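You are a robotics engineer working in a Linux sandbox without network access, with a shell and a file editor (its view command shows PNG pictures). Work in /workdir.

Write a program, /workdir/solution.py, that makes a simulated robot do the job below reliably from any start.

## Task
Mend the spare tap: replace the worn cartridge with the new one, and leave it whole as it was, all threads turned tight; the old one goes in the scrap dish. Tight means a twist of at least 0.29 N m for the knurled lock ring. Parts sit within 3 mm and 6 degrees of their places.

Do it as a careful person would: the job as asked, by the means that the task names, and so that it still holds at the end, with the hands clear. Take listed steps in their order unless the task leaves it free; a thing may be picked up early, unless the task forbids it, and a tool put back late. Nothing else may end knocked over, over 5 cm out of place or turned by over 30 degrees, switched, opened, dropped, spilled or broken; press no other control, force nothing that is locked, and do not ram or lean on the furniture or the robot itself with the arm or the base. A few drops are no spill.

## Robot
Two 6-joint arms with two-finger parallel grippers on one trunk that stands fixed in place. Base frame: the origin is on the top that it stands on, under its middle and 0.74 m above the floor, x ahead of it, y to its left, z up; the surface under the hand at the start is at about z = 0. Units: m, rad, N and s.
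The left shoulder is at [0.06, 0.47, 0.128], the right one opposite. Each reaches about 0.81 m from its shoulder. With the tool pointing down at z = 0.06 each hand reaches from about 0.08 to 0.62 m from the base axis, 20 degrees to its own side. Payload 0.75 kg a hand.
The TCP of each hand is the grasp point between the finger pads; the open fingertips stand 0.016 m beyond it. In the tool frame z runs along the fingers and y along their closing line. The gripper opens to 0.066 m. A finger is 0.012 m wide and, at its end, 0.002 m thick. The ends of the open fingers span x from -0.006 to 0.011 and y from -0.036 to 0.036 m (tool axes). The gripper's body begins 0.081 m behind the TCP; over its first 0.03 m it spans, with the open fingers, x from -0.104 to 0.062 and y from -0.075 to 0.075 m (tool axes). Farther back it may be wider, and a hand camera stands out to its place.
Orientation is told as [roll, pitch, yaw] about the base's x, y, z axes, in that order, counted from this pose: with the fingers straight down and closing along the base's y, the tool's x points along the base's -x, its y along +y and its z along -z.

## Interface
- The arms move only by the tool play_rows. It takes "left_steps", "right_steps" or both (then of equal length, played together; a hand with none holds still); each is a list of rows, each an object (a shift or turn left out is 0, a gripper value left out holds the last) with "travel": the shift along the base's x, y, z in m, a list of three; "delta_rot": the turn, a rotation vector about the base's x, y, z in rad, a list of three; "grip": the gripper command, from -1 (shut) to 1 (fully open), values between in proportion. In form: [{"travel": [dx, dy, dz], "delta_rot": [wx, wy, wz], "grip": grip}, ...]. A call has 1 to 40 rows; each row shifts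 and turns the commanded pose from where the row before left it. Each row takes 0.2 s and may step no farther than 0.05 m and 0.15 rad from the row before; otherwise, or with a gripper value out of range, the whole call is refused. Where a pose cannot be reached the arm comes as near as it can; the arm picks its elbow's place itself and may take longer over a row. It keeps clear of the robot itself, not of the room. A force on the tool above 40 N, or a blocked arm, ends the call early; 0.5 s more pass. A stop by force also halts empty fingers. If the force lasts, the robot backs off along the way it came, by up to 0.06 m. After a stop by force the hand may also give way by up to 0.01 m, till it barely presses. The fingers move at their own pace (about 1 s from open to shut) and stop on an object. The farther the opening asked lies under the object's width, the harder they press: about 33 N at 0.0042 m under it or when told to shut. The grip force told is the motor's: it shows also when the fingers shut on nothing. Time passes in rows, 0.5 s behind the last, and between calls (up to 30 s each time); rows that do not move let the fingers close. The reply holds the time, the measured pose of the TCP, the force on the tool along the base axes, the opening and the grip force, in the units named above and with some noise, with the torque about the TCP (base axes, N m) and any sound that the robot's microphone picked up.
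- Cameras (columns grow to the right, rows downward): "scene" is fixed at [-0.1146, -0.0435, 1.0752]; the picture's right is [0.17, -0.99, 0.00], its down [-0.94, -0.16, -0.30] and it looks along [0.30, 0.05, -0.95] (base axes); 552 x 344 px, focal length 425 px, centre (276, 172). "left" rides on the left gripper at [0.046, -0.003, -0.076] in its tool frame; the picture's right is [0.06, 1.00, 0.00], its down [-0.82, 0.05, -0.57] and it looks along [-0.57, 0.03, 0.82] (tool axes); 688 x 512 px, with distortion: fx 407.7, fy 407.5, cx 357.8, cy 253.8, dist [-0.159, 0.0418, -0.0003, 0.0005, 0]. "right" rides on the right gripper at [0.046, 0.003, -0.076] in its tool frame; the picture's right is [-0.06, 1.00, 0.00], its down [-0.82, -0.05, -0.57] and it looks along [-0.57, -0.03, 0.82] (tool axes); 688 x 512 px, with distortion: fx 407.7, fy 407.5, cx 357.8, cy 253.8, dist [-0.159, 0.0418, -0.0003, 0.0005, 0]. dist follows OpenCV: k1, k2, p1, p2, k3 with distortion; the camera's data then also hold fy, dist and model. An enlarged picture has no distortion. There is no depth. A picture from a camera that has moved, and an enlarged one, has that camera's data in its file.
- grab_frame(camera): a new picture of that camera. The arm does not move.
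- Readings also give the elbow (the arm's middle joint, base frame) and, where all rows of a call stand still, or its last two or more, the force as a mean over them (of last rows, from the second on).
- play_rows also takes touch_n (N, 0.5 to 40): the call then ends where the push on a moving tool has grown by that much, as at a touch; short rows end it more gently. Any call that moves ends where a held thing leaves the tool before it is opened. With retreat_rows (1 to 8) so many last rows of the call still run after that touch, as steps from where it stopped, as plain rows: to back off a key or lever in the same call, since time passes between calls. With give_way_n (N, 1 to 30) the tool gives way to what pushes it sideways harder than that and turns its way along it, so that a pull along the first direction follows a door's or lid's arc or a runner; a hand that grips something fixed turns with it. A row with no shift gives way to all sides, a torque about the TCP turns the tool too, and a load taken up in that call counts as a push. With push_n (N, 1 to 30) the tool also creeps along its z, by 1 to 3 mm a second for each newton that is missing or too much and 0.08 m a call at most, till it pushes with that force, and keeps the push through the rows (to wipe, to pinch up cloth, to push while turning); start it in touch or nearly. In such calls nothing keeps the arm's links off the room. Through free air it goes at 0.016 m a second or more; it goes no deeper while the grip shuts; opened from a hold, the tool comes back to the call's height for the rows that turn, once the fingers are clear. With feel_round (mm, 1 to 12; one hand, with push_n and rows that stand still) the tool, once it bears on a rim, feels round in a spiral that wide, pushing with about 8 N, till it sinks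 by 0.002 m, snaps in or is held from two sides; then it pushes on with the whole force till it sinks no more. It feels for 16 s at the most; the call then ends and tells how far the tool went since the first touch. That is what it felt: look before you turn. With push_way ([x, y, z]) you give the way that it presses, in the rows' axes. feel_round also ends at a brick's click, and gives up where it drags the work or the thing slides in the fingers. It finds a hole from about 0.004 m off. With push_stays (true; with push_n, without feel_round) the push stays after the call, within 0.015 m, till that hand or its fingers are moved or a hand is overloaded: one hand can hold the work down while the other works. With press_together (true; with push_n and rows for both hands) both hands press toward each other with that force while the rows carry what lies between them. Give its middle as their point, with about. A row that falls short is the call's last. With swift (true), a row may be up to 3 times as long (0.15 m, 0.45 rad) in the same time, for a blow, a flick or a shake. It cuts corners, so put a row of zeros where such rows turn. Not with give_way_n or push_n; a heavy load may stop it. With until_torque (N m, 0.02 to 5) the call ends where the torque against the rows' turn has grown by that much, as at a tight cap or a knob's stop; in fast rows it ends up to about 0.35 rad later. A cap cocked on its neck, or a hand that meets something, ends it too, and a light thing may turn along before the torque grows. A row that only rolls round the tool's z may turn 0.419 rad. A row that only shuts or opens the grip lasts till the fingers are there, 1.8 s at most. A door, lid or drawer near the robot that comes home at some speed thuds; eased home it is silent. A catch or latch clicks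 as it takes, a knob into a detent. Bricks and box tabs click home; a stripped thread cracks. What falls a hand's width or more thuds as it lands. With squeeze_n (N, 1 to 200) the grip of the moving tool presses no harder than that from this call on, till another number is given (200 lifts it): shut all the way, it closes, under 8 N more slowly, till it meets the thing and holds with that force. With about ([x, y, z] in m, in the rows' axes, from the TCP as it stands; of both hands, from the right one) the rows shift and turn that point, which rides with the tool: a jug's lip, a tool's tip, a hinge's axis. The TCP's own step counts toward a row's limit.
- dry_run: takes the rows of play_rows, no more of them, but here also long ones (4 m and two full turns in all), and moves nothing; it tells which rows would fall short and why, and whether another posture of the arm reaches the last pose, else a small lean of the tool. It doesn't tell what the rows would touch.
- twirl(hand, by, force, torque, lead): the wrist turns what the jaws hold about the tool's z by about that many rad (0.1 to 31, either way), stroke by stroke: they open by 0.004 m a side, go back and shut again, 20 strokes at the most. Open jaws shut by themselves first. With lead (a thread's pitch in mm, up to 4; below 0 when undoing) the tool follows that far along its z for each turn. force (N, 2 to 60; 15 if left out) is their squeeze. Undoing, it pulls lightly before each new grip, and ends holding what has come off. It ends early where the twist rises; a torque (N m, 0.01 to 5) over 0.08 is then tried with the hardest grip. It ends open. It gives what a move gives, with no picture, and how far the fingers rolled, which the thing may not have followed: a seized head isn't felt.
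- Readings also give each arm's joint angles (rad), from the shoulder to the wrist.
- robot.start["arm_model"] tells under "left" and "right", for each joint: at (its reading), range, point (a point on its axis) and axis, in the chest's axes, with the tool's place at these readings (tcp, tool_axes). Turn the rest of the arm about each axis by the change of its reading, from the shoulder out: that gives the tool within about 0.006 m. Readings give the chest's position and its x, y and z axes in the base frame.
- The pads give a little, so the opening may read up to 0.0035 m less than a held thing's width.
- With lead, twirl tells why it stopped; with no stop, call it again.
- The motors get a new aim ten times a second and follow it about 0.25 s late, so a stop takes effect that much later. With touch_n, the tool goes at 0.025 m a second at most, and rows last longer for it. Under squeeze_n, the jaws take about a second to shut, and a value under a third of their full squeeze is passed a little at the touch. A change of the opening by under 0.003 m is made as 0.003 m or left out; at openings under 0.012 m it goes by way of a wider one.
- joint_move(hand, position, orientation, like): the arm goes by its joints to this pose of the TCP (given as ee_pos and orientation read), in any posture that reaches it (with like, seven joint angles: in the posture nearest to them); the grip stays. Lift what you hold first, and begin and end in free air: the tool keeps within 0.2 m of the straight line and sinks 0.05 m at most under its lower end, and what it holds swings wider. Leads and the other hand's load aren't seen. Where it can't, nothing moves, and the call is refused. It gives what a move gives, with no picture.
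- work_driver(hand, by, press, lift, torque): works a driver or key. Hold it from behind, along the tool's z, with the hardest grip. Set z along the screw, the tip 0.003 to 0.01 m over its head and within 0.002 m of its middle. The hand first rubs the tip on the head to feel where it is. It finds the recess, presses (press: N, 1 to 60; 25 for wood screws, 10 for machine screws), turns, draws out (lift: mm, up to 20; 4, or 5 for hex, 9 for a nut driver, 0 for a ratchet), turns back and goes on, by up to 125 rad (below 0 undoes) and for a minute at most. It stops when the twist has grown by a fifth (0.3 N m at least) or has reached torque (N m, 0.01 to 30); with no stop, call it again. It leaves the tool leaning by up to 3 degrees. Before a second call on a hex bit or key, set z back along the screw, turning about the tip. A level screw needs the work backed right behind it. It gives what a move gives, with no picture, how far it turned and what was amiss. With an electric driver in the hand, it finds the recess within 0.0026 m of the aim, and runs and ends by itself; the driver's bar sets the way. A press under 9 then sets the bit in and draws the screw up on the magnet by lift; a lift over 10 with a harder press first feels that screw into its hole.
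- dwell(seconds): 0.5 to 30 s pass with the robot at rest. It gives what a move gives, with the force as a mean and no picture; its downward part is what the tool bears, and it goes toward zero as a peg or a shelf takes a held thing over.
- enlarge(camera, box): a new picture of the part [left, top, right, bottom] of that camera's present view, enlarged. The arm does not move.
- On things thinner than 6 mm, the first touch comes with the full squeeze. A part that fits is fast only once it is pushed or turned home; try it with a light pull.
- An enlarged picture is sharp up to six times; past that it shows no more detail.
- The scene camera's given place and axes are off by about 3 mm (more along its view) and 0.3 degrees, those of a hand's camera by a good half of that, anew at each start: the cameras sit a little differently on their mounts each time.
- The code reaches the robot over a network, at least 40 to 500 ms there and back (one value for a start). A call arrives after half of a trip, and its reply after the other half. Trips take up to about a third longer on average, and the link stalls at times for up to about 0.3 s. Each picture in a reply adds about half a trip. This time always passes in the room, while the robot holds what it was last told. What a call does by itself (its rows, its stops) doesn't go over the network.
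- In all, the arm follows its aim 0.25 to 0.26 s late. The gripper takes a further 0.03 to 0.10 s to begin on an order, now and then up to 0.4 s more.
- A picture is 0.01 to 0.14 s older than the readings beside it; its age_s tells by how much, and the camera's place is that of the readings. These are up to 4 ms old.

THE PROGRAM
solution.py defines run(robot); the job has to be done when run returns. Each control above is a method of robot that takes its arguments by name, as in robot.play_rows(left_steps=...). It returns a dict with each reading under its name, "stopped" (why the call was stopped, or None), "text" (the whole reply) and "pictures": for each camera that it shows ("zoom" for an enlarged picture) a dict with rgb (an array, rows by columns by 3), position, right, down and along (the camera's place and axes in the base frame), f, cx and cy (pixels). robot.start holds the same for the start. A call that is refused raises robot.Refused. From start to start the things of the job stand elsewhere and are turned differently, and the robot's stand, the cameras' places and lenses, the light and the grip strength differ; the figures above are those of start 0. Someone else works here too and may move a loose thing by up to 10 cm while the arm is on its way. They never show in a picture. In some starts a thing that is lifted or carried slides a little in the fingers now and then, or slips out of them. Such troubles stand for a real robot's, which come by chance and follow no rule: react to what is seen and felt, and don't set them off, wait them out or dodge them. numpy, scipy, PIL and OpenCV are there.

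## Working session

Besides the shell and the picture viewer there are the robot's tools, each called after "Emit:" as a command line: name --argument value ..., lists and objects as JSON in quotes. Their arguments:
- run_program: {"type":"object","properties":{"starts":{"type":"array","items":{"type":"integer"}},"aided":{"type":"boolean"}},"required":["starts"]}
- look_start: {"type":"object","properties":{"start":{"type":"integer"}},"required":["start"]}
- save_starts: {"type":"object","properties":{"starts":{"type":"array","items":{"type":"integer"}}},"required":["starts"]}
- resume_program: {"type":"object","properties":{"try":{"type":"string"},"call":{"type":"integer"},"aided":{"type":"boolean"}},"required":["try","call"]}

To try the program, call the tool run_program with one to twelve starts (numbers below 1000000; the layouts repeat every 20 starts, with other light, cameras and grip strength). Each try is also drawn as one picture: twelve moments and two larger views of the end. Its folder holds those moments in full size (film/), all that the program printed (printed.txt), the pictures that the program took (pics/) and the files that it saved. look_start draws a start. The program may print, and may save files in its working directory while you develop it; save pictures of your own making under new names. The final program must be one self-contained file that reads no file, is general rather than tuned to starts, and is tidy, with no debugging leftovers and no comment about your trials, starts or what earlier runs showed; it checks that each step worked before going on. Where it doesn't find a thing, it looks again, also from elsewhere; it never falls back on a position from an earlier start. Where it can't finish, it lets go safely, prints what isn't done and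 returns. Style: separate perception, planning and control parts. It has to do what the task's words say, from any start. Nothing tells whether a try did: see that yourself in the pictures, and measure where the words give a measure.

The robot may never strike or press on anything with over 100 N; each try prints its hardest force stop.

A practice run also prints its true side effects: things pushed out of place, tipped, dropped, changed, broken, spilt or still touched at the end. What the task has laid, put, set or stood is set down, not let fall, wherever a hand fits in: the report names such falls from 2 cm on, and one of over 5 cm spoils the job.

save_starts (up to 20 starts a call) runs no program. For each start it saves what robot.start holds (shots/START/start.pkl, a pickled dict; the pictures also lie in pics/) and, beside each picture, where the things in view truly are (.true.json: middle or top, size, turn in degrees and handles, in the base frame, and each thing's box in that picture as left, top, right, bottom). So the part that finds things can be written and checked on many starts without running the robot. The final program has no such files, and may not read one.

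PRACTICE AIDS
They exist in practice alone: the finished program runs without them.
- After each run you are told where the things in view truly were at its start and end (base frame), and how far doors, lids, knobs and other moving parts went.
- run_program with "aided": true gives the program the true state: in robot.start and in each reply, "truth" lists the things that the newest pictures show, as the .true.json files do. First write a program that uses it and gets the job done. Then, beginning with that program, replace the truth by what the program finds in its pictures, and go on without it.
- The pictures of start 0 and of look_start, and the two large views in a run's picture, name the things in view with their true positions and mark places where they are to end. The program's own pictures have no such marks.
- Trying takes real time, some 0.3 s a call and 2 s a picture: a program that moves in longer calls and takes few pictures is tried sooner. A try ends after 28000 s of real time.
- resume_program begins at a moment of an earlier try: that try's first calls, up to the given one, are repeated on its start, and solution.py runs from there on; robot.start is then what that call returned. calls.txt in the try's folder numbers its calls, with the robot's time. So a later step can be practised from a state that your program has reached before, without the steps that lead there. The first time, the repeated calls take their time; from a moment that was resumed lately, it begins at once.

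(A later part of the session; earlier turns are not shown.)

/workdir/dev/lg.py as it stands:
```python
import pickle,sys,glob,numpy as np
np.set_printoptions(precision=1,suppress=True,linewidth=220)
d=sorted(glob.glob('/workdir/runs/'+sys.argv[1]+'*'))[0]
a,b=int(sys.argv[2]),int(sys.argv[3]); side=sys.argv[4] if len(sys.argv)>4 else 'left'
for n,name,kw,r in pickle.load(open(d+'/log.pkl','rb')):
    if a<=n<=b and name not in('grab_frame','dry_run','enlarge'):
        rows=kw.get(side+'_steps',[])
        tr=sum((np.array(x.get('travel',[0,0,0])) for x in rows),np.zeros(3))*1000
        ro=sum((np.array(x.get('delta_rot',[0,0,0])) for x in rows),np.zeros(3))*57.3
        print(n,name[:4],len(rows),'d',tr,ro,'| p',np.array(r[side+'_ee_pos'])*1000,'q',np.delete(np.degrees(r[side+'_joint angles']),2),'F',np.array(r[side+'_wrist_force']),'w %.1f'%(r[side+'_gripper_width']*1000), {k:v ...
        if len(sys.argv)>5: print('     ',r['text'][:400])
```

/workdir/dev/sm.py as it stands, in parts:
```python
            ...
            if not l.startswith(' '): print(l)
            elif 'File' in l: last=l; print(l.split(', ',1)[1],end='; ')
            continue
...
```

Emit:
run_program --starts '[1,8,9,10,11,12,13,15,16,17,18,19]' --aided true

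```text
start 1: the program ran to its end; ended at 810 s after 304 calls; force stops 0; side effects: none; picture: runs/032_start1/film.png
truly, at the start (base frame, m): new cartridge middle [0.268, -0.155, 0.047], turned -60.0 degrees; cover dome middle [0.223, 0.03, 0.129], turned -90.0 degrees; tap handle middle [0.19, 0.03, 0.168], turned -90.0 degrees; scrap dish inside top [0.255, -0.251, 0.013], turned 4.0 degrees; tap stand middle [0.231, 0.003, 0.065], turned -90.0 degrees; scrap dish middle [0.255, -0.251, 0.022], turned 4.0 degrees; tap leaflet middle [0.439, -0.063, 0.133], turned -91.0 degrees; tap parts board middle [0.208, 0.03, 0.01], turned -90.0 degrees; yellow t-shirt middle [0.369, -0.507, 0.037], its own corners (two of the hem, then the upper outer ends) [[0.373, -0.586, 0.006], [0.365, -0.514, 0.006], [0.467, -0.458, 0.006], [0.292, -0.562, 0.006]], the middle of its top edge [0.392, -0.423, 0.01], 21% lying open; washing basket middle [0.378, -0.51, 0.04], turned 0.0 degrees; filter leaflet middle [0.667, 0.03, 0.133], turned -90.0 degrees
truly, at the end (base frame, m): new cartridge middle [0.223, 0.03, 0.128], turned -90.0 degrees; cover dome middle [0.223, 0.03, 0.129], turned -90.0 degrees; tap handle middle [0.204, 0.24, 0.027], turned 160.0 degrees; worn cartridge middle [0.256, -0.25, 0.05], turned -90.0 degrees; scrap dish inside top [0.255, -0.251, 0.013], turned 4.0 degrees; scrap dish middle [0.255, -0.251, 0.022], turned 4.0 degrees; tap stand middle [0.23, 0.003, 0.065], turned -90.0 degrees; tap parts board middle [0.208, 0.03, 0.01], turned -90.0 degrees; yellow t-shirt middle [0.369, -0.507, 0.037], its own corners (two of the hem, then the upper outer ends) [[0.373, -0.586, 0.006], [0.365, -0.514, 0.006], [0.467,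 -0.458, 0.006], [0.292, -0.562, 0.006]], the middle of its top edge [0.392, -0.423, 0.01], 21% lying open; washing basket middle [0.378, -0.51, 0.04], turned 0.0 degrees; tap leaflet middle [0.439, -0.063, 0.133], turned -91.0 degrees

start 8: the program ran to its end; ended at 626 s after 283 calls; force stops 0; side effects: none; picture: runs/032_start8/film.png
truly, at the start (base frame, m): new cartridge middle [0.268, -0.155, 0.047], turned -60.0 degrees; cover dome middle [0.223, 0.03, 0.129], turned -90.0 degrees; tap handle middle [0.19, 0.03, 0.168], turned -90.0 degrees; scrap dish inside top [0.168, -0.245, 0.013], turned -90.0 degrees; tap stand middle [0.231, 0.003, 0.065], turned -90.0 degrees; tap leaflet middle [0.45, -0.019, 0.133], turned -88.0 degrees; tap parts board middle [0.208, 0.03, 0.01], turned -90.0 degrees; scrap dish middle [0.168, -0.245, 0.022], turned -90.0 degrees; yellow t-shirt middle [0.369, -0.507, 0.037], its own corners (two of the hem, then the upper outer ends) [[0.373, -0.586, 0.006], [0.365, -0.514, 0.006], [0.467, -0.458, 0.006], [0.292, -0.562, 0.006]], the middle of its top edge [0.392, -0.423, 0.01], 21% lying open; filter leaflet middle [0.667, 0.03, 0.133], turned -90.0 degrees; washing basket middle [0.378, -0.51, 0.04], turned 0.0 degrees
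truly, at the end (base frame, m): cover dome middle [0.223, 0.029, 0.129], turned -90.0 degrees; tap handle middle [0.19, 0.03, 0.168], turned -90.0 degrees; worn cartridge middle [0.169, -0.244, 0.051], turned -90.0 degrees; scrap dish inside top [0.168, -0.245, 0.013], turned -90.0 degrees; scrap dish middle [0.168, -0.245, 0.022], turned -90.0 degrees; yellow t-shirt middle [0.369, -0.507, 0.037], its own corners (two of the hem, then the upper outer ends) [[0.373, -0.586, 0.006], [0.365, -0.514, 0.006], [0.467, -0.458, 0.006], [0.292, -0.562, 0.006]], the middle of its top edge [0.392, -0.423, 0.01], 21% lying open; washing basket middle [0.378, -0.51, 0.04], turned 0.0 degrees; tap stand middle [0.231, 0.003, 0.065], turned -90.0 degrees; tap leaflet middle [0.45, -0.019, 0.133], turned -88.0 degrees; tap parts board middle [0.208, 0.03, 0.01], turned -90.0 degrees; trap leaflet middle [0.667, 0.462, 0.133], turned -90.0 degrees

start 9: the program ran to its end; ended at 872 s after 377 calls; force stops 0; side effects: none; picture: runs/032_start9/film.png
truly, at the start (base frame, m): new cartridge middle [0.268, -0.155, 0.047], turned -60.0 degrees; cover dome middle [0.223, 0.03, 0.129], turned -90.0 degrees; tap handle middle [0.19, 0.03, 0.168], turned -90.0 degrees; scrap dish inside top [0.168, -0.245, 0.013], turned -90.0 degrees; tap stand middle [0.231, 0.003, 0.065], turned -90.0 degrees; tap leaflet middle [0.444, -0.006, 0.133], turned -93.0 degrees; tap parts board middle [0.208, 0.03, 0.01], turned -90.0 degrees; scrap dish middle [0.168, -0.245, 0.022], turned -90.0 degrees; yellow t-shirt middle [0.369, -0.507, 0.037], its own corners (two of the hem, then the upper outer ends) [[0.373, -0.586, 0.006], [0.365, -0.514, 0.006], [0.467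, -0.458, 0.006], [0.292, -0.562, 0.006]], the middle of its top edge [0.392, -0.423, 0.01], 21% lying open; filter leaflet middle [0.667, 0.03, 0.133], turned -90.0 degrees; washing basket middle [0.378, -0.51, 0.04], turned 0.0 degrees
truly, at the end (base frame, m): cover dome middle [0.223, 0.03, 0.129], turned -90.0 degrees; tap handle middle [0.19, 0.03, 0.168], turned -90.0 degrees; worn cartridge middle [0.17, -0.246, 0.051], turned -90.0 degrees; scrap dish inside top [0.168, -0.244, 0.013], turned -90.0 degrees; scrap dish middle [0.168, -0.244, 0.022], turned -90.0 degrees; yellow t-shirt middle [0.369, -0.507, 0.037], its own corners (two of the hem, then the upper outer ends) [[0.373, -0.586, 0.006], [0.365, -0.514, 0.006], [0.467, -0.458, 0.006], [0.292, -0.562, 0.006]], the middle of its top edge [0.392, -0.423, 0.01], 21% lying open; washing basket middle [0.378, -0.51, 0.04], turned 0.0 degrees; tap stand middle [0.231, 0.003, 0.065], turned -90.0 degrees; tap leaflet middle [0.444, -0.006, 0.133], turned -93.0 degrees; tap parts board middle [0.208, 0.03, 0.01], turned -90.0 degrees; trap leaflet middle [0.667, 0.462, 0.133], turned -90.0 degrees

start 10: the program ran to its end; ended at 665 s after 289 calls; force stops 0; side effects: none; picture: runs/032_start10/film.png
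truly, at the start (base frame, m): new cartridge middle [0.268, -0.155, 0.047], turned -60.0 degrees; cover dome middle [0.223, 0.03, 0.129], turned -90.0 degrees; tap handle middle [0.19, 0.03, 0.168], turned -90.0 degrees; scrap dish inside top [0.168, -0.245, 0.013], turned -90.0 degrees; tap stand middle [0.231, 0.003, 0.065], turned -90.0 degrees; tap leaflet middle [0.458, 0.07, 0.133], turned -90.0 degrees; tap parts board middle [0.208, 0.03, 0.01], turned -90.0 degrees; scrap dish middle [0.168, -0.245, 0.022], turned -90.0 degrees; yellow t-shirt middle [0.369, -0.507, 0.037], its own corners (two of the hem, then the upper outer ends) [[0.373, -0.586, 0.006], [0.365, -0.514, 0.006], [0.467, -0.458, 0.006], [0.292, -0.562, 0.006]], the middle of its top edge [0.392, -0.423, 0.01], 21% lying open; washing basket middle [0.378, -0.51, 0.04], turned 0.0 degrees; filter leaflet middle [0.667, 0.03, 0.133], turned -90.0 degrees
truly, at the end (base frame, m): cover dome middle [0.222, 0.031, 0.129], turned -90.0 degrees; tap handle middle [0.189, 0.031, 0.168], turned -91.0 degrees; worn cartridge middle [0.168, -0.244, 0.051], turned -90.0 degrees; scrap dish inside top [0.168, -0.245, 0.013], turned -90.0 degrees; scrap dish middle [0.168, -0.245, 0.022], turned -90.0 degrees; yellow t-shirt middle [0.369, -0.507, 0.037], its own corners (two of the hem, then the upper outer ends) [[0.373, -0.586, 0.006], [0.365, -0.514, 0.006], [0.467, -0.458, 0.006], [0.292, -0.562, 0.006]], the middle of its top edge [0.392, -0.423, 0.01], 21% lying open; washing basket middle [0.378, -0.51, 0.04], turned 0.0 degrees; tap stand middle [0.23, 0.003, 0.065], turned -90.0 degrees; tap leaflet middle [0.458, 0.07, 0.133], turned -90.0 degrees; tap parts board middle [0.208, 0.03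, 0.01], turned -90.0 degrees

start 11: the program ran to its end; ended at 877 s after 381 calls; force stops 0; side effects: none; picture: runs/032_start11/film.png
truly, at the start (base frame, m): new cartridge middle [0.218, -0.205, 0.047], turned -60.0 degrees; cover dome middle [0.173, -0.02, 0.129], turned -90.0 degrees; tap handle middle [0.14, -0.02, 0.168], turned -90.0 degrees; scrap dish inside top [0.118, -0.295, 0.013], turned -90.0 degrees; yellow t-shirt middle [0.319, -0.557, 0.037], its own corners (two of the hem, then the upper outer ends) [[0.323, -0.636, 0.006], [0.315, -0.564, 0.006], [0.417, -0.508, 0.006], [0.242, -0.612, 0.006]], the middle of its top edge [0.342, -0.473, 0.01], 21% lying open; washing basket middle [0.328, -0.56, 0.04], turned 0.0 degrees; scrap dish middle [0.118, -0.295, 0.022], turned -90.0 degrees; trap leaflet middle [0.617, 0.412, 0.133], turned -90.0 degrees; tap leaflet middle [0.391, -0.049, 0.133], turned -85.0 degrees
truly, at the end (base frame, m): cover dome middle [0.173, -0.02, 0.129], turned -90.0 degrees; tap handle middle [0.14, -0.02, 0.168], turned -91.0 degrees; worn cartridge middle [0.118, -0.296, 0.051], turned -90.0 degrees; scrap dish inside top [0.118, -0.295, 0.013], turned -90.0 degrees; scrap dish middle [0.118, -0.295, 0.022], turned -90.0 degrees; yellow t-shirt middle [0.319, -0.557, 0.037], its own corners (two of the hem, then the upper outer ends) [[0.323, -0.636, 0.006], [0.315, -0.564, 0.006], [0.417, -0.508, 0.006], [0.242, -0.612, 0.006]], the middle of its top edge [0.342, -0.473, 0.01], 21% lying open; washing basket middle [0.328, -0.56, 0.04], turned 0.0 degrees; tap stand middle [0.18, -0.048, 0.065], turned -90.0 degrees; tap leaflet middle [0.391, -0.049, 0.133], turned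 -85.0 degrees; tap parts board middle [0.158, -0.02, 0.01], turned -90.0 degrees; trap leaflet middle [0.617, 0.412, 0.133], turned -90.0 degrees

start 12: the program ran to its end; ended at 752 s after 299 calls; force stops 0; side effects: none; picture: runs/032_start12/film.png
truly, at the start (base frame, m): new cartridge middle [0.268, -0.155, 0.047], turned -60.0 degrees; cover dome middle [0.223, 0.03, 0.129], turned -90.0 degrees; tap handle middle [0.19, 0.03, 0.168], turned -90.0 degrees; scrap dish inside top [0.168, -0.245, 0.013], turned -90.0 degrees; tap stand middle [0.231, 0.003, 0.065], turned -90.0 degrees; tap leaflet middle [0.427, 0.045, 0.133], turned -90.0 degrees; tap parts board middle [0.208, 0.03, 0.01], turned -90.0 degrees; scrap dish middle [0.168, -0.245, 0.022], turned -90.0 degrees; yellow t-shirt middle [0.369, -0.507, 0.037], its own corners (two of the hem, then the upper outer ends) [[0.373, -0.586, 0.006], [0.365, -0.514, 0.006], [0.467, -0.458, 0.006], [0.292, -0.562, 0.006]], the middle of its top edge [0.392, -0.423, 0.01], 21% lying open; washing basket middle [0.378, -0.51, 0.04], turned 0.0 degrees; filter leaflet middle [0.667, 0.03, 0.133], turned -90.0 degrees
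truly, at the end (base frame, m): cover dome middle [0.223, 0.029, 0.129], turned -89.0 degrees; tap handle middle [0.189, 0.03, 0.168], turned -91.0 degrees; worn cartridge middle [0.168, -0.245, 0.051], turned -90.0 degrees; scrap dish inside top [0.168, -0.245, 0.013], turned -90.0 degrees; scrap dish middle [0.168, -0.245, 0.022], turned -90.0 degrees; yellow t-shirt middle [0.369, -0.507, 0.037], its own corners (two of the hem, then the upper outer ends) [[0.373, -0.586, 0.006], [0.365, -0.514, 0.006], [0.467, -0.458, 0.006], [0.292, -0.562, 0.006]], the middle of its top edge [0.392, -0.423, 0.01], 21% lying open; washing basket middle [0.378, -0.51, 0.04], turned 0.0 degrees; tap stand middle [0.23, 0.002, 0.065], turned -90.0 degrees; tap leaflet middle [0.427, 0.045, 0.133], turned -90.0 degrees; tap parts board middle [0.208, 0.03, 0.01], turned -90.0 degrees; trap leaflet middle [0.667, 0.462, 0.133], turned -90.0 degrees

start 13: the program ran to its end; ended at 264 s after 107 calls; force stops 0; side effects: none; picture: runs/032_start13/film.png
truly, at the start (base frame, m): new cartridge middle [0.268, -0.155, 0.047], turned -60.0 degrees; cover dome middle [0.223, 0.03, 0.129], turned -90.0 degrees; tap handle middle [0.19, 0.03, 0.168], turned -90.0 degrees; scrap dish inside top [0.168, -0.245, 0.013], turned -90.0 degrees; scrap dish middle [0.168, -0.245, 0.022], turned -90.0 degrees; tap stand middle [0.231, 0.003, 0.065], turned -90.0 degrees; tap leaflet middle [0.442, 0.073, 0.133], turned -86.0 degrees; tap parts board middle [0.208, 0.03, 0.01], turned -90.0 degrees; yellow t-shirt middle [0.369, -0.507, 0.037], its own corners (two of the hem, then the upper outer ends) [[0.373, -0.586, 0.006], [0.365, -0.514, 0.006], [0.467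, -0.458, 0.006], [0.292, -0.562, 0.006]], the middle of its top edge [0.392, -0.423, 0.01], 21% lying open; washing basket middle [0.378, -0.51, 0.04], turned 0.0 degrees; trap leaflet middle [0.667, 0.462, 0.133], turned -90.0 degrees
truly, at the end (base frame, m): new cartridge middle [0.268, -0.155, 0.047], turned -60.0 degrees; heat limit ring middle [0.266, 0.245, 0.023], turned -90.0 degrees; knurled lock ring middle [0.223, 0.03, 0.129], turned -5.0 degrees; cover dome middle [0.188, 0.265, 0.029], turned -90.0 degrees; tap handle middle [0.177, 0.195, 0.025], turned -91.0 degrees; worn cartridge middle [0.223, 0.03, 0.128], turned -90.0 degrees; scrap dish inside top [0.168, -0.245, 0.013], turned -90.0 degrees; tap stand middle [0.231, 0.002, 0.065], turned -90.0 degrees; tap parts board middle [0.208, 0.03, 0.01], turned -90.0 degrees; tap leaflet middle [0.442, 0.073, 0.133], turned -86.0 degrees; scrap dish middle [0.168, -0.245, 0.022], turned -90.0 degrees; yellow t-shirt middle [0.369, -0.507, 0.037], its own corners (two of the hem, then the upper outer ends) [[0.373, -0.586, 0.006], [0.365, -0.514, 0.006], [0.467, -0.458, 0.006], [0.292, -0.562, 0.006]], the middle of its top edge [0.392, -0.423, 0.01], 21% lying open; washing basket middle [0.378, -0.51, 0.04], turned 0.0 degrees; filter leaflet middle [0.667, 0.03, 0.133], turned -90.0 degrees

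start 15: the program ran to its end; ended at 633 s after 293 calls; force stops 0; side effects: none; picture: runs/032_start15/film.png
truly, at the start (base frame, m): new cartridge middle [0.268, -0.155, 0.047], turned -60.0 degrees; cover dome middle [0.223, 0.03, 0.129], turned -90.0 degrees; tap handle middle [0.19, 0.03, 0.168], turned -90.0 degrees; scrap dish inside top [0.168, -0.245, 0.013], turned -90.0 degrees; scrap dish middle [0.168, -0.245, 0.022], turned -90.0 degrees; tap leaflet middle [0.452, 0.002, 0.133], turned -91.0 degrees; tap stand middle [0.231, 0.003, 0.065], turned -90.0 degrees; tap parts board middle [0.208, 0.03, 0.01], turned -90.0 degrees; yellow t-shirt middle [0.369, -0.507, 0.037], its own corners (two of the hem, then the upper outer ends) [[0.373, -0.586, 0.006], [0.365, -0.514, 0.006], [0.467, -0.458, 0.006], [0.292, -0.562, 0.006]], the middle of its top edge [0.392, -0.423, 0.01], 21% lying open; washing basket middle [0.378, -0.51, 0.04], turned 0.0 degrees; trap leaflet middle [0.667, 0.462, 0.133], turned -90.0 degrees
truly, at the end (base frame, m): cover dome middle [0.223, 0.03, 0.129], turned -90.0 degrees; tap handle middle [0.189, 0.03, 0.168], turned -90.0 degrees; worn cartridge middle [0.168, -0.243, 0.051], turned -90.0 degrees; scrap dish inside top [0.168, -0.245, 0.013], turned -90.0 degrees; scrap dish middle [0.168, -0.245, 0.022], turned -90.0 degrees; yellow t-shirt middle [0.369, -0.507, 0.037], its own corners (two of the hem, then the upper outer ends) [[0.373, -0.586, 0.006], [0.365, -0.514, 0.006], [0.467, -0.458, 0.006], [0.292, -0.562, 0.006]], the middle of its top edge [0.392, -0.423, 0.01], 21% lying open; washing basket middle [0.378, -0.51, 0.04], turned 0.0 degrees; tap stand middle [0.23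, 0.003, 0.065], turned -90.0 degrees; tap parts board middle [0.208, 0.03, 0.01], turned -90.0 degrees; tap leaflet middle [0.452, 0.002, 0.133], turned -91.0 degrees; trap leaflet middle [0.667, 0.462, 0.133], turned -90.0 degrees

start 16: the program ran to its end; ended at 190 s after 78 calls; force stops 0; side effects: mx nut is still touched; picture: runs/032_start16/film.png
truly, at the start (base frame, m): new cartridge middle [0.218, -0.205, 0.047], turned -60.0 degrees; cover dome middle [0.173, -0.02, 0.129], turned -90.0 degrees; tap handle middle [0.14, -0.02, 0.168], turned -90.0 degrees; scrap dish inside top [0.118, -0.295, 0.013], turned -90.0 degrees; yellow t-shirt middle [0.319, -0.557, 0.037], its own corners (two of the hem, then the upper outer ends) [[0.323, -0.636, 0.006], [0.315, -0.564, 0.006], [0.417, -0.508, 0.006], [0.242, -0.612, 0.006]], the middle of its top edge [0.342, -0.473, 0.01], 21% lying open; washing basket middle [0.328, -0.56, 0.04], turned 0.0 degrees; trap leaflet middle [0.617, 0.412, 0.133], turned -90.0 degrees; scrap dish middle [0.118, -0.295, 0.022], turned -90.0 degrees; tap leaflet middle [0.387, -0.063, 0.133], turned -92.0 degrees
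truly, at the end (base frame, m): new cartridge middle [0.218, -0.204, 0.047], turned -60.0 degrees; heat limit ring middle [0.219, 0.195, 0.023], turned -90.0 degrees; knurled lock ring middle [0.169, -0.013, 0.129], turned -45.0 degrees; cover dome middle [0.139, 0.215, 0.029], turned -90.0 degrees; tap handle middle [0.127, 0.147, 0.025], turned -92.0 degrees; worn cartridge middle [0.169, -0.013, 0.128], turned -93.0 degrees; scrap dish inside top [0.118, -0.295, 0.013], turned -90.0 degrees; tap stand middle [0.175, -0.04, 0.065], turned -92.0 degrees; tap parts board middle [0.158, -0.02, 0.01], turned -90.0 degrees; scrap dish middle [0.118, -0.295, 0.022], turned -90.0 degrees; tap leaflet middle [0.387, -0.063, 0.133], turned -92.0 degrees; yellow t-shirt middle [0.319, -0.557, 0.037], its own corners (two of the hem, then the upper outer ends) [[0.323, -0.636, 0.006], [0.315, -0.564, 0.006], [0.417, -0.508, 0.006], [0.242, -0.612, 0.006]], the middle of its top edge [0.342, -0.473, 0.01], 21% lying open; washing basket middle [0.328, -0.56, 0.04], turned 0.0 degrees

start 17: the program ran to its end; ended at 519 s after 213 calls; force stops 0; side effects: mx worn is still touched; picture: runs/032_start17/film.png
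truly, at the start (base frame, m): new cartridge middle [0.268, -0.155, 0.047], turned -60.0 degrees; cover dome middle [0.223, 0.03, 0.129], turned -90.0 degrees; tap handle middle [0.19, 0.03, 0.168], turned -90.0 degrees; scrap dish inside top [0.168, -0.245, 0.013], turned -90.0 degrees; scrap dish middle [0.168, -0.245, 0.022], turned -90.0 degrees; tap leaflet middle [0.442, 0.011, 0.133], turned -86.0 degrees; tap stand middle [0.231, 0.003, 0.065], turned -90.0 degrees; tap parts board middle [0.208, 0.03, 0.01], turned -90.0 degrees; yellow t-shirt middle [0.369, -0.507, 0.037], its own corners (two of the hem, then the upper outer ends) [[0.373, -0.586, 0.006], [0.365, -0.514, 0.006], [0.467, -0.458, 0.006], [0.292, -0.562, 0.006]], the middle of its top edge [0.392, -0.423, 0.01], 21% lying open; trap leaflet middle [0.667, 0.462, 0.133], turned -90.0 degrees; washing basket middle [0.378, -0.51, 0.04], turned 0.0 degrees
truly, at the end (base frame, m): new cartridge middle [0.268, -0.155, 0.047], turned -60.0 degrees; thrust ring middle [0.268, 0.315, 0.021], turned -90.0 degrees; heat limit ring middle [0.269, 0.245, 0.023], turned -90.0 degrees; knurled lock ring middle [0.179, 0.332, 0.02], turned 144.0 degrees; cover dome middle [0.189, 0.265, 0.029], turned -90.0 degrees; tap handle middle [0.178, 0.195, 0.025], turned -92.0 degrees; worn cartridge middle [0.171, -0.239, 0.127], turned -90.0 degrees; scrap dish inside top [0.17, -0.239, 0.013], turned -90.0 degrees; scrap dish middle [0.17, -0.239, 0.022], turned -90.0 degrees; tap stand middle [0.231, 0.003, 0.065], turned -90.0 degrees; tap parts board middle [0.208, 0.03, 0.01], turned -90.0 degrees; tap leaflet middle [0.442, 0.011, 0.133], turned -86.0 degrees; yellow t-shirt middle [0.369, -0.507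, 0.037], its own corners (two of the hem, then the upper outer ends) [[0.373, -0.586, 0.006], [0.365, -0.514, 0.006], [0.467, -0.458, 0.006], [0.292, -0.562, 0.006]], the middle of its top edge [0.392, -0.423, 0.01], 21% lying open; washing basket middle [0.378, -0.51, 0.04], turned 0.0 degrees; trap leaflet middle [0.667, 0.462, 0.133], turned -90.0 degrees

start 18: the program ran to its end; ended at 669 s after 309 calls; force stops 0; side effects: none; picture: runs/032_start18/film.png
truly, at the start (base frame, m): new cartridge middle [0.218, -0.205, 0.047], turned -60.0 degrees; cover dome middle [0.173, -0.02, 0.129], turned -90.0 degrees; tap handle middle [0.14, -0.02, 0.168], turned -90.0 degrees; scrap dish inside top [0.118, -0.295, 0.013], turned -90.0 degrees; yellow t-shirt middle [0.319, -0.557, 0.037], its own corners (two of the hem, then the upper outer ends) [[0.323, -0.636, 0.006], [0.315, -0.564, 0.006], [0.417, -0.508, 0.006], [0.242, -0.612, 0.006]], the middle of its top edge [0.342, -0.473, 0.01], 21% lying open; washing basket middle [0.328, -0.56, 0.04], turned 0.0 degrees; scrap dish middle [0.118, -0.295, 0.022], turned -90.0 degrees; trap leaflet middle [0.617, 0.412, 0.133], turned -90.0 degrees; tap stand middle [0.181, -0.047, 0.065], turned -90.0 degrees
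truly, at the end (base frame, m): cover dome middle [0.173, -0.021, 0.129], turned -90.0 degrees; tap handle middle [0.139, -0.019, 0.168], turned -92.0 degrees; worn cartridge middle [0.119, -0.296, 0.051], turned -91.0 degrees; scrap dish inside top [0.118, -0.295, 0.013], turned -90.0 degrees; scrap dish middle [0.118, -0.295, 0.022], turned -90.0 degrees; yellow t-shirt middle [0.319, -0.557, 0.037], its own corners (two of the hem, then the upper outer ends) [[0.323, -0.636, 0.006], [0.315, -0.564, 0.006], [0.417, -0.508, 0.006], [0.242, -0.612, 0.006]], the middle of its top edge [0.342, -0.473, 0.01], 21% lying open; washing basket middle [0.328, -0.56, 0.04], turned 0.0 degrees; tap leaflet middle [0.393, 0.039, 0.133], turned -92.0 degrees; tap stand middle [0.18, -0.047, 0.065], turned -90.0 degrees; tap parts board middle [0.158, -0.02, 0.01], turned -90.0 degrees; trap leaflet middle [0.617, 0.412, 0.133], turned -90.0 degrees

start 19: the program ran to its end; ended at 830 s after 320 calls; force stops 0; side effects: none; picture: runs/032_start19/film.png
truly, at the start (base frame, m): new cartridge middle [0.268, -0.155, 0.047], turned -60.0 degrees; cover dome middle [0.223, 0.03, 0.129], turned -90.0 degrees; tap handle middle [0.19, 0.03, 0.168], turned -90.0 degrees; scrap dish inside top [0.168, -0.245, 0.013], turned -90.0 degrees; scrap dish middle [0.168, -0.245, 0.022], turned -90.0 degrees; tap leaflet middle [0.435, -0.014, 0.133], turned -90.0 degrees; tap stand middle [0.231, 0.003, 0.065], turned -90.0 degrees; tap parts board middle [0.208, 0.03, 0.01], turned -90.0 degrees; yellow t-shirt middle [0.369, -0.507, 0.037], its own corners (two of the hem, then the upper outer ends) [[0.373, -0.586, 0.006], [0.365, -0.514, 0.006],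 [0.467, -0.458, 0.006], [0.292, -0.562, 0.006]], the middle of its top edge [0.392, -0.423, 0.01], 21% lying open; washing basket middle [0.378, -0.51, 0.04], turned 0.0 degrees; trap leaflet middle [0.667, 0.462, 0.133], turned -90.0 degrees
truly, at the end (base frame, m): cover dome middle [0.223, 0.03, 0.129], turned -88.0 degrees; tap handle middle [0.19, 0.029, 0.168], turned -90.0 degrees; worn cartridge middle [0.168, -0.241, 0.051], turned -89.0 degrees; scrap dish inside top [0.168, -0.245, 0.013], turned -90.0 degrees; scrap dish middle [0.168, -0.245, 0.022], turned -90.0 degrees; yellow t-shirt middle [0.369, -0.507, 0.037], its own corners (two of the hem, then the upper outer ends) [[0.373, -0.586, 0.006], [0.365, -0.514, 0.006], [0.467, -0.458, 0.006], [0.292, -0.562, 0.006]], the middle of its top edge [0.392, -0.423, 0.01], 21% lying open; washing basket middle [0.378, -0.51, 0.04], turned 0.0 degrees; tap stand middle [0.231, 0.002, 0.065], turned -90.0 degrees; tap leaflet middle [0.435, -0.014, 0.133], turned -90.0 degrees; tap parts board middle [0.208, 0.03, 0.01], turned -90.0 degrees; trap leaflet middle [0.667, 0.462, 0.133], turned -90.0 degrees
```

```bash
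cd /workdir; sed -i "s/        if l.startswith('   end'): print.*/        if l.startswith('   end'):\n            if '-e' in sys.argv: print(l[6:].split(' [')[0].split()[-1],l[l.index('['):].rsplit('[',1)[0],end='| ')\n            continue/; s/print(l.split(', ',1)\[1\],end='; ')/print(l.split(' in ')[-1],end='>')/" dev/sm.py; python dev/sm.py 032 | cut -c1-170 | grep -v '^$' | head -150
```

```text
##### 032_start1
== 6 find the new cartridge and the dish (call 100, t 225)
    threaded new cartridge 0.00 0  TRUE [  45.  -185.     9.5] yaw 30.0  tilt 0
== 14 put back the handle (call 258, t 573)
  ! 266 stopped in row 6 (left hand): the held thing left the tool; the commanded pose is now the measured one
Trying again: the left hand was stopped on its way.
    anywhere handle 0.44 55 [22.2 46.5 17.4] err [  52.5 -132.5    6.2] -158.0 truetilt 90 8s
    threaded handle 0.38 45 [  3.9   4.  176.6] err [  34.2 -175.   165.4] -163.8 truetilt 90
    anywhere handle 0.46 39 [-81.2 254.4   8.4] err [-50.9  75.4  -2.8] -96.3 truetilt 90 8s
    threaded handle 0.00 0 [  3.9   3.3 152. ] err [  34.2 -175.7  140.8] 54.0 truetilt 90
    near handle 0.15 15 [-85.1 256.9   8.4] err [-54.8  77.9  -2.8] -99.0 truetilt 90
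    anywhere handle 0.13 13 [-84.3 255.7   9.8] err [-54.   76.7  -1.4] -97.9 truetilt 90 6s
    threaded handle 0.00 0  TRUE [-30.3 179.   11.2] yaw -110.0  tilt 90
    anywhere handle 0.44 51 [35.2 13.6 16.9] err [  65.5 -165.3    5.7] -168.0 truetilt 90 9s
    threaded handle 0.36 47 [  0.3  -0.6 154.2] err [  30.6 -179.6  143. ] 81.5 truetilt 90
    anywhere handle 0.46 40 [-81.4 254.    8.4] err [-51.1  75.   -2.8] -96.0 truetilt 90 8s
    threaded handle 0.00 0 [  4.   3. 152.] err [  34.3 -176.   140.8] 54.0 truetilt 90
    near handle 0.15 15 [-85.4 256.8   8.4] err [-55.1  77.8  -2.8] -98.7 truetilt 90
    anywhere handle 0.36 27 [-113.7  138.6    8.9] err [-83.4 -40.3  -2.3] 15.3 truetilt 90 6s
    threaded handle 0.00 0  TRUE [-30.3 179.   11.2] yaw -110.0  tilt 90
    anywhere handle 0.43 50 [35.7 12.3 16. ] err [  66.  -166.7    4.8] -168.7 truetilt 90 9s
    threaded handle 0.38 54 [  0.8   1.5 154.3] err [  31.1 -177.5  143.1] 82.7 truetilt 90 1s
    anywhere handle 0.41 53 [ 13.9 204.4   8.4] err [44.1 25.4 -2.8] 75.0 truetilt 90 8s
    threaded handle 0.00 0 [  3.9   3.  152. ] err [  34.2 -176.   140.8] 54.0 truetilt 90
    anywhere handle 0.36 42 [20.2 18.2 17.2] err [  50.4 -160.8    6. ] -168.5 truetilt 90 8s
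    threaded handle 0.38 30 [ -4.6  -3.1 168.7] err [  25.7 -182.1  157.5] 66.5 truetilt 90
    anywhere handle 0.47 37 [ -5.1 332.3   1. ] err [ 25.2 153.3 -10.2] 105.8 truetilt 90 8s
    threaded handle 0.00 0  TRUE [-30.3 179.   11.2] yaw -110.0  tilt 90
    near handle 0.13 14 [  1.5 328.    1. ] err [ 31.8 149.1 -10.2] 108.3 truetilt 90
    anywhere handle 0.27 19 [-12.5 212.1   8.4] err [17.8 33.1 -2.8] 67.2 truetilt 90 6s
    threaded handle 0.00 0  TRUE [-30.3 179.   11.2] yaw -110.0  tilt 90
    anywhere handle 0.57 80 [ 14.3 206.9   9.2] err [44.5 27.9 -2. ] 78.5 truetilt 90 9s
    threaded handle 0.44 22 [ -3.9   2.8 151.1] err [  26.4 -176.2  139.9] 28.8 truetilt 90
    near handle 0.21 22 [ 18.8 200.2   9.2] err [49.1 21.2 -2. ] 78.0 truetilt 90
    anywhere handle 0.27 31 [ 16.7 189.    9.6] err [46.9 10.  -1.6] 86.4 truetilt 90 6s
    threaded handle 0.00 0  TRUE [-30.3 179.   11.2] yaw -110.0  tilt 90
    anywhere handle 0.36 42 [17.2 25.  17.1] err [  47.5 -154.     5.9] -168.1 truetilt 90 8s
    threaded handle 0.38 32 [  0.4  -0.8 187.6] err [  30.7 -179.8  176.4] 45.2 truetilt 90
    anywhere handle 0.44 38 [-81.5 254.2   8.5] err [-51.2  75.2  -2.7] -96.1 truetilt 90 8s
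    threaded handle 0.00 0 [  3.9   3.1 152. ] err [  34.2 -175.9  140.8] 54.0 truetilt 90
    anywhere handle 0.37 43 [20.3 17.7 17.3] err [  50.6 -161.3    6.1] -168.7 truetilt 90 8s
    threaded handle 0.37 26 [ -4.4  -1.2 168.6] err [  25.9 -180.2  157.4] 65.8 truetilt 90
    anywhere handle 0.42 33 [-50.5 143.    9.6] err [-20.2 -35.9  -1.6] -57.2 truetilt 90 8s
    threaded handle 0.00 0  TRUE [-30.3 179.   11.2] yaw -110.0  tilt 90
    anywhere handle 0.36 43 [20.7 49.4 16.9] err [  51.  -129.6    5.7] -173.1 truetilt 90 8s
    threaded handle 0.27 37 [  5.6   3.3 178.7] err [  35.9 -175.7  167.5] 128.5 truetilt 90
Traceback (most recent call last):
run>main>do_steps>do>fit>transfer>approach>search><run_path>.Failure: the handle is not to be found
##### 032_start10
== 4 take off the lock ring (call 50, t 114)
    held lock ring 0.94 104 [-44.7 301.1  57. ] err [ 0.3 -0.9  0.5] (yaw -122) truetilt 2 slide [-0.   0.1  0.9 -0.2  1.5  0. ]
== 6 find the new cartridge and the dish (call 99, t 237)
    threaded new cartridge 0.00 0  TRUE [  45.  -185.     9.5] yaw 30.0  tilt 0
== DONE (call 289, t 664)
##### 032_start11
== 1 take off the handle (call 6, t 14)
    held handle 0.73 69 [-12.6 165.   46.3] err [ 3.4 -1.4  1.1] 0.1 truetilt 3 slide [-1.8  0.3  1.6  0.  -5.7  1. ]
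    held handle 0.69 66 [-16.2 164.8  50.9] err [ 0.8  0.4 -1.3] 1.2 truetilt 2 slide [ 0.9  0.1 -0.6 -0.1  1.3 -0.4]
== 6 find the new cartridge and the dish (call 115, t 264)
    threaded new cartridge 0.00 0  TRUE [  45.  -185.     9.5] yaw 30.0  tilt 0
== 8 fit the new cartridge (call 136, t 310)
    lower False calls 147-156 miss [-0.4 -0.1  3.5  0.5 -0.1 -0.2] F [ 1.  2. -1.]
Trying again: the new cartridge does not go down.
    held new cartridge 0.77 70 [  0.4  -0.3 130.3] err [ 0.4  1.7 -3.2] -89.9 slide [-0.2 -0.2  1.  -0.1  0.8 -0.3]
    lower False calls 163-172 miss [-0.1  0.   3.2  0.3  0.  -0.1] F [-2. -4. -3.]
Trying again: the new cartridge does not go down.
    held new cartridge 0.76 69 [  0.4   0.1 129.5] err [ 0.4  2.1 -3. ] -89.6 slide [-0.3 -0.1  0.6 -0.   0.3 -0.4]
    near new cartridge 0.51 98 [-0.2  1.5 92.1] err [-0.2  2.5 -3.4] -0.7
    near new cartridge 0.54 98 [ 2.  -0.2 92.6] err [ 2.   0.8 -2.9] 0.7
Trying again: the new cartridge is not in the fingers.
    anywhere new cartridge 0.36 72 [-0.2 31.1 18. ] err [ -0.2  32.1 -77.5] 45.6
  ! 199 stopped in row 5 (right hand): the held thing left the tool; the commanded pose is now the measured one
Trying again: the right hand was stopped on its way.
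    anywhere new cartridge 0.37 74 [ 1.4 30.2 17.2] err [  1.4  31.2 -78.3] -51.9
    held new cartridge 0.79 76 [  3.3  -0.1 124.2] err [ 0.3  0.9 -3.3] 0.6 slide [-0.5 -0.7  4.3  0.1  1.8 -0.3]
    held new cartridge 0.72 68 [  1.1   0.1 129.5] err [ 0.1  2.1 -2. ] 0.2 truetilt 2 slide [ 0.1  0.  -1.1  0.2 -0.6 -0.1]
== DONE (call 381, t 877)
##### 032_start12
== 6 find the new cartridge and the dish (call 111, t 282)
    threaded new cartridge 0.00 0  TRUE [  45.  -185.     9.5] yaw 30.0  tilt 0
== DONE (call 299, t 752)
##### 032_start13
== 1 take off the handle (call 6, t 14)
    held handle 0.66 55 [-17.  166.4  49.6] err [-2.   0.4  2.4] 0.2 slide [ 3.3 -0.  -2.   0.3  4.5 -0.2]
Traceback (most recent call last):
run>main>do_steps>do>take_off>transfer>pick>unscrew><run_path>.Failure: the lock ring does not come off its thread
##### 032_start15
== 6 find the new cartridge and the dish (call 104, t 226)
    threaded new cartridge 0.00 0  TRUE [  45.  -185.     9.5] yaw 30.0  tilt 0
== 8 fit the new cartridge (call 124, t 268)
    held new cartridge 0.77 78 [ -0.4  -0.2 129.8] err [-0.4  0.8 -2.7] 0.7 slide [ 0.5 -0.2  2.9  0.2  1.7 -0.4]
== DONE (call 293, t 633)
##### 032_start16
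== 1 take off the handle (call 6, t 14)
    held handle 0.71 60 [-18.9 167.6  49.8] err [-1.9  1.2  1.6] 0.9 slide [ 3.7  0.1 -1.9  0.1  4.   0.1]
== 4 take off the lock ring (call 54, t 124)
  MOVED 78 tap stand [-6.  7.  0.] -2.0
  ! 78 stopped in row 10 (left hand): the held thing left the tool; the commanded pose is now the measured one
##### 032_start17
== 6 find the new cartridge and the dish (call 104, t 253)
    threaded new cartridge 0.00 0  TRUE [  45.  -185.     9.5] yaw 30.0  tilt 0
== 7 put the worn cartridge in the scrap dish (call 108, t 261)
    lower False calls 121-128 miss [ 1.4  1.   3.3  0.5 -0.4 -0.1] F [-2. -6.  2.]
Trying again: the worn cartridge does not go down.
    lower False calls 133-140 miss [ 0.9  0.7  3.5  0.6 -0.3 -0.2] F [2. 0. 8.]
Trying again: the worn cartridge does not go down.
    lower False calls 145-152 miss [ 1.9  0.8  3.2  0.7 -0.2 -0.1] F [-1. -2.  7.]
Trying again: the worn cartridge does not go down.
    lower False calls 158-165 miss [ 0.4  0.7  3.4  0.6 -0.4  0.3] F [-1. -4.  6.]
Trying again: the worn cartridge does not go down.
    lower False calls 169-176 miss [ 1.5  1.1  3.4  0.8 -0.5  0.1] F [-0. -4.  4.]
Trying again: the worn cartridge does not go down.
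    lower False calls 180-187 miss [ 1.5  0.4  3.6  0.5 -0.3 -0.2] F [-0. -4.  1.]
Trying again: the worn cartridge does not go down.
    lower False calls 192-199 miss [ 1.2  1.9  3.3  0.6 -0.3  0. ] F [ 2. -0.  7.]
Trying again: the worn cartridge does not go down.
    lower False calls 205-212 miss [ 0.4  0.8  3.1  0.7 -0.2 -0. ] F [-2. -2.  3.]
Trying again: the worn cartridge does not go down.
Traceback (most recent call last):
run>main>do_steps>do><run_path>.Failure: it went wrong again and again
##### 032_start18
== 6 find the new cartridge and the dish (call 122, t 266)
    threaded new cartridge 0.00 0  TRUE [  45.  -185.     9.5] yaw 30.0  tilt 0
== 7 put the worn cartridge in the scrap dish (call 126, t 274)
    near scrap dish 0.98 120 [ -55.1 -277.7    8.1] err [-0.1 -2.7 -1.4] 0.0
== 8 fit the new cartridge (call 143, t 310)
    held new cartridge 0.74 68 [  0.8   1.8 125.8] err [-0.2  0.8 -2.7] 0.3 slide [-0.6 -0.1  2.   0.1  1.1 -0.6]
== DONE (call 309, t 669)
##### 032_start19
== 6 find the new cartridge and the dish (call 122, t 326)
    threaded new cartridge 0.00 0  TRUE [  45.  -185.     9.5] yaw 30.0  tilt 0
== 7 put the worn cartridge in the scrap dish (call 126, t 337)
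    near scrap dish 0.93 115 [ -55.4 -271.6    8.2] err [-0.4  3.4 -1.3] 0.0
== 8 fit the new cartridge (call 145, t 385)
    held new cartridge 0.80 76 [ -0.5   2.  129.1] err [-1.5  3.  -5.4] 0.6 slide [ 0.2  0.2  1.5  0.1  1.4 -0.8]
== 13 put back the cover dome (call 270, t 698)
    near cover dome 0.11 20 [-41.5 239.1   8.9] err [20.5 19.1 -0.1] (yaw 3)
    threaded cover dome 0.00 0  TRUE [-62. 220.   9.] yaw 3.0  tilt 0
== DONE (call 320, t 830)
##### 032_start8
== 6 find the new cartridge and the dish (call 100, t 225)
    threaded new cartridge 0.00 0  TRUE [  45.  -185.     9.5] yaw 30.0  tilt 0
== DONE (call 283, t 626)
##### 032_start9
== 6 find the new cartridge and the dish (call 125, t 294)
    threaded new cartridge 0.00 0  TRUE [  45.  -185.     9.5] yaw 30.0  tilt 0
== 8 fit the new cartridge (call 145, t 339)
    held new cartridge 0.74 70 [ -1.1  -0.5 125.9] err [-0.1  0.5 -3.6] 89.4 slide [-0.5  0.2  2.4 -0.   1.9  0.2]
    lower False calls 157-166 miss [ 0.4  0.7  3.7  0.6 -0.  -0.2] F [4. 8. 4.]
Trying again: the new cartridge does not go down.
```

```bash
cd /workdir; python dev/sm.py 032_start9 | cut -c1-150 | tail -n +8; sed -n '/^== 4/,$p' runs/032_start13/notes.txt | cut -c1-170 | head -24;  sed -n '/^== 4/,$p' runs/032_start16/notes.txt | cut -c1-170 | head -30; cat runs/032_start16/printed.txt | head; sed -n '/^== 14/,$p' runs/032_start1/notes.txt | cut -c1-170 | head -8; python dev/lg.py 032_start1 262 267 | cut -c1-200
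```

```text
    held new cartridge 0.72 70 [  0.9   0.4 127.5] err [-0.1  1.4 -3. ] 89.5 slide [ 0.5  0.1  1.1 -0.   1.6 -0. ]
    near new cartridge 0.47 85 [ 0.   1.4 91.5] err [ 0.   2.4 -4. ] -86.8
    anywhere new cartridge 0.36 68 [ 1.6 44.8 17.2] err [  1.6  45.8 -78.3] -47.9
    held new cartridge 0.73 69 [  0.4   3.4 124.2] err [-0.6  1.4 -2.3] -88.8 slide [-2.4  0.   4.9  0.1  1.6  0.4]
    held new cartridge 0.76 72 [ -1.3  -0.9 124.5] err [-0.3  2.1 -4. ] -89.3 slide [-0.1 -0.   0.6 -0.   0.1  0. ]
    near new cartridge 0.48 88 [-0.4  1.4 91.3] err [-0.4  2.4 -4.2] -86.3
    anywhere new cartridge 0.28 53 [ 0.5 47.5 16.9] err [  0.5  48.5 -78.6] -63.7
    held new cartridge 0.80 82 [ -1.5   0.7 122.1] err [-0.5  1.7 -3.4] 0.7 slide [-1.4 -0.2  5.3  0.1  1.3 -0.4]
== 14 put back the handle (call 350, t 809)
    held handle 0.54 51 [  0.9   1.4 172.5] err [ 0.9  0.4 -1.7] -0.7 slide [-0.2  0.1  1.4  0.   1.6  1.1]
== DONE (call 377, t 872)

== 4 take off the lock ring (call 57, t 134)
  look 59 l at [ -2   0 192] 126 0.86 inn [-0.   0.1  0. ] st [-0.1  0.1  0.1]
    near lock ring 0.89 105 [ -0.1   0.4 113. ] err [-0.1  0.4  0.5] (yaw -0)
 [63: 55 T-0.07 w49.0] [64: 169 T-0.06 w49.0]
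 [67: 224 T-0.08 w49.5]
 [70: 224 T-0.06 w49.2]
 [75: 224 T-0.09 w49.8]
 [79: 224 T-0.03 w49.0]    pull False x1 w 49.0 grip 32.9

 [83: 224 T-0.02 w49.6]    pull False x1 w 49.6 grip 32.6

 [88: 224 T-0.02 w49.3]    pull False x1 w 49.3 grip 31.5

 [93: 224 T0.03 w49.3]    pull False x1 w 49.3 grip 33.1

 [98: 224 T-0.02 w49.5]    pull False x1 w 49.6 grip 32.6

 [103: 224 T-0.03 w49.3]    pull False x1 w 49.3 grip 32.8

Traceback (most recent call last):
  File "solution.py", line 1684, in run
    try: main(SPY)
         ~~~~^^^^^
  File "solution.py", line 1688, in main
== 4 take off the lock ring (call 54, t 124)
  look 56 l at [  1   1 192] 121 0.82 inn [-0.1 -0.4 -0.3] st [-0.3  0.5  0. ]
    near lock ring 0.89 107 [ -0.4   0.8 112.9] err [-0.4  0.8  0.4] (yaw -0)
 [60: 56 T-0.04 w49.0] [61: 168 T-0.09 w48.8]
 [64: 225 T-0.1 w49.9]
 [67: 224 T-0.09 w48.8]
 [70: 225 T-0.05 w50.1]
 [73: 224 T-0.01 w48.8]    pull False x1 w 48.6 grip 32.6

  MOVED 78 tap stand [-6.  7.  0.] -2.0
  ! 78 stopped in row 10 (left hand): the held thing left the tool; the commanded pose is now the measured one
 [78: 172 T0.03 w0.0]Traceback (most recent call last):
  File "solution.py", line 1684, in run
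    try: main(SPY)
         ~~~~^^^^^
  File "solution.py", line 1688, in main
    link=Link(robot); job=Job(link,*find_hands(link)); do_steps(job)
                                                       ~~~~~~~~^^^^^
  File "solution.py", line 1669, in do_steps
    print(f'== {i} {name} (call {SPY.n}, t {SPY.t:.0f})'); job.do(*step)
                                                           ~~~~~~^^^^^^^
  File "solution.py", line 1533, in do
    if step(hand, *parts):
       ~~~~^^^^^^^^^^^^^^
  File "solution.py", line 1477, in take_off
    return self.transfer(hand, part, lambda picture: rest, lambda place: place.p[1] > TAP_ZONE)
           ~~~~~~~~~~~~~^^^^^^^^^^^^^^^^^^^^^^^^^^^^^^^^^^^^^^^^^^^^^^^^^^^^^^^^^^^^^^^^^^^^^^^
  File "solution.py", line 1379, in transfer
    self.pick(hand, part, grasp)
    ~~~~~~~~~^^^^^^^^^^^^^^^^^^^
== 14 put back the handle (call 258, t 573)
  look 260 l at [-15 163  67] 43 0.78 inn [-0.2 -0.   0. ] st [-0.3 -0.3  0. ]
    near handle 0.79 78 [-14.2 165.6   9. ] err [ 0.8  1.2 -0.2] 1.7
  ! 266 stopped in row 6 (left hand): the held thing left the tool; the commanded pose is now the measured one
Trying again: the left hand was stopped on its way.
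  look 270 l at [-11 140 228] 199 0.85 inn [0.  0.1 0.3] st [-0.4 -0.1  0. ]
    anywhere handle 0.44 55 [22.2 46.5 17.4] err [  52.5 -132.5    6.2] -158.0 truetilt 90 8s
    threaded handle 0.38 45 [  3.9   4.  176.6] err [  34.2 -175.   165.4] -163.8 truetilt 90
262 play 10 d [ -0.3  -0.3 -36.1] [ 0.   0.1 -0.1] | p [207.1 186.8  30.8] q [ 63.6   4.1 125.8  -2.2  47.8  42.1] F [-1.6  2.6 -2.5] w 66.0 {}
263 play 5 d [-0.2  0.2 -0.6] [-0.  0. -0.] | p [206.6 187.   29.6] q [ 63.5   4.1 126.1  -1.8  47.3  41.7] F [-0.1 -0.4 -2.1] w 66.0 {}
264 play 2 d [ 0.4 -0.   0.2] [-0.1  0.1  0. ] | p [206.8 187.2  29.7] q [ 63.5   4.1 126.1  -2.   47.3  41.9] F [ 1.3 -1.3  0.1] w 42.8 {}
265 play 10 d [-0.   1.2 40.1] [ 0.3 -0.2  0.3] | p [207.1 188.3  68. ] q [ 63.6  -0.4 122.9  -2.2  55.5  42.4] F [ 1.9 -2.5 -2. ] w 42.8 {}
266 play 18 d [  12.6 -163.6  132.6] [-0.9 -0.1  0.6] | p [209.8 160.8 183.3] q [ 65.3  -3.7 103.   -2.   78.6  44.2] F [-0.3  2.5 -0.4] w 0.0 {'stopped': 'stopped in row 6 (left hand): the held thing
267 play 6 d [-0. -0. -0.] [ 0. -0. -0.] | p [209.9 160.9 183.2] q [ 65.3  -3.7 103.   -2.1  78.6  44.2] F [ 0.5 -1.3  1. ] w 18.0 {}
```

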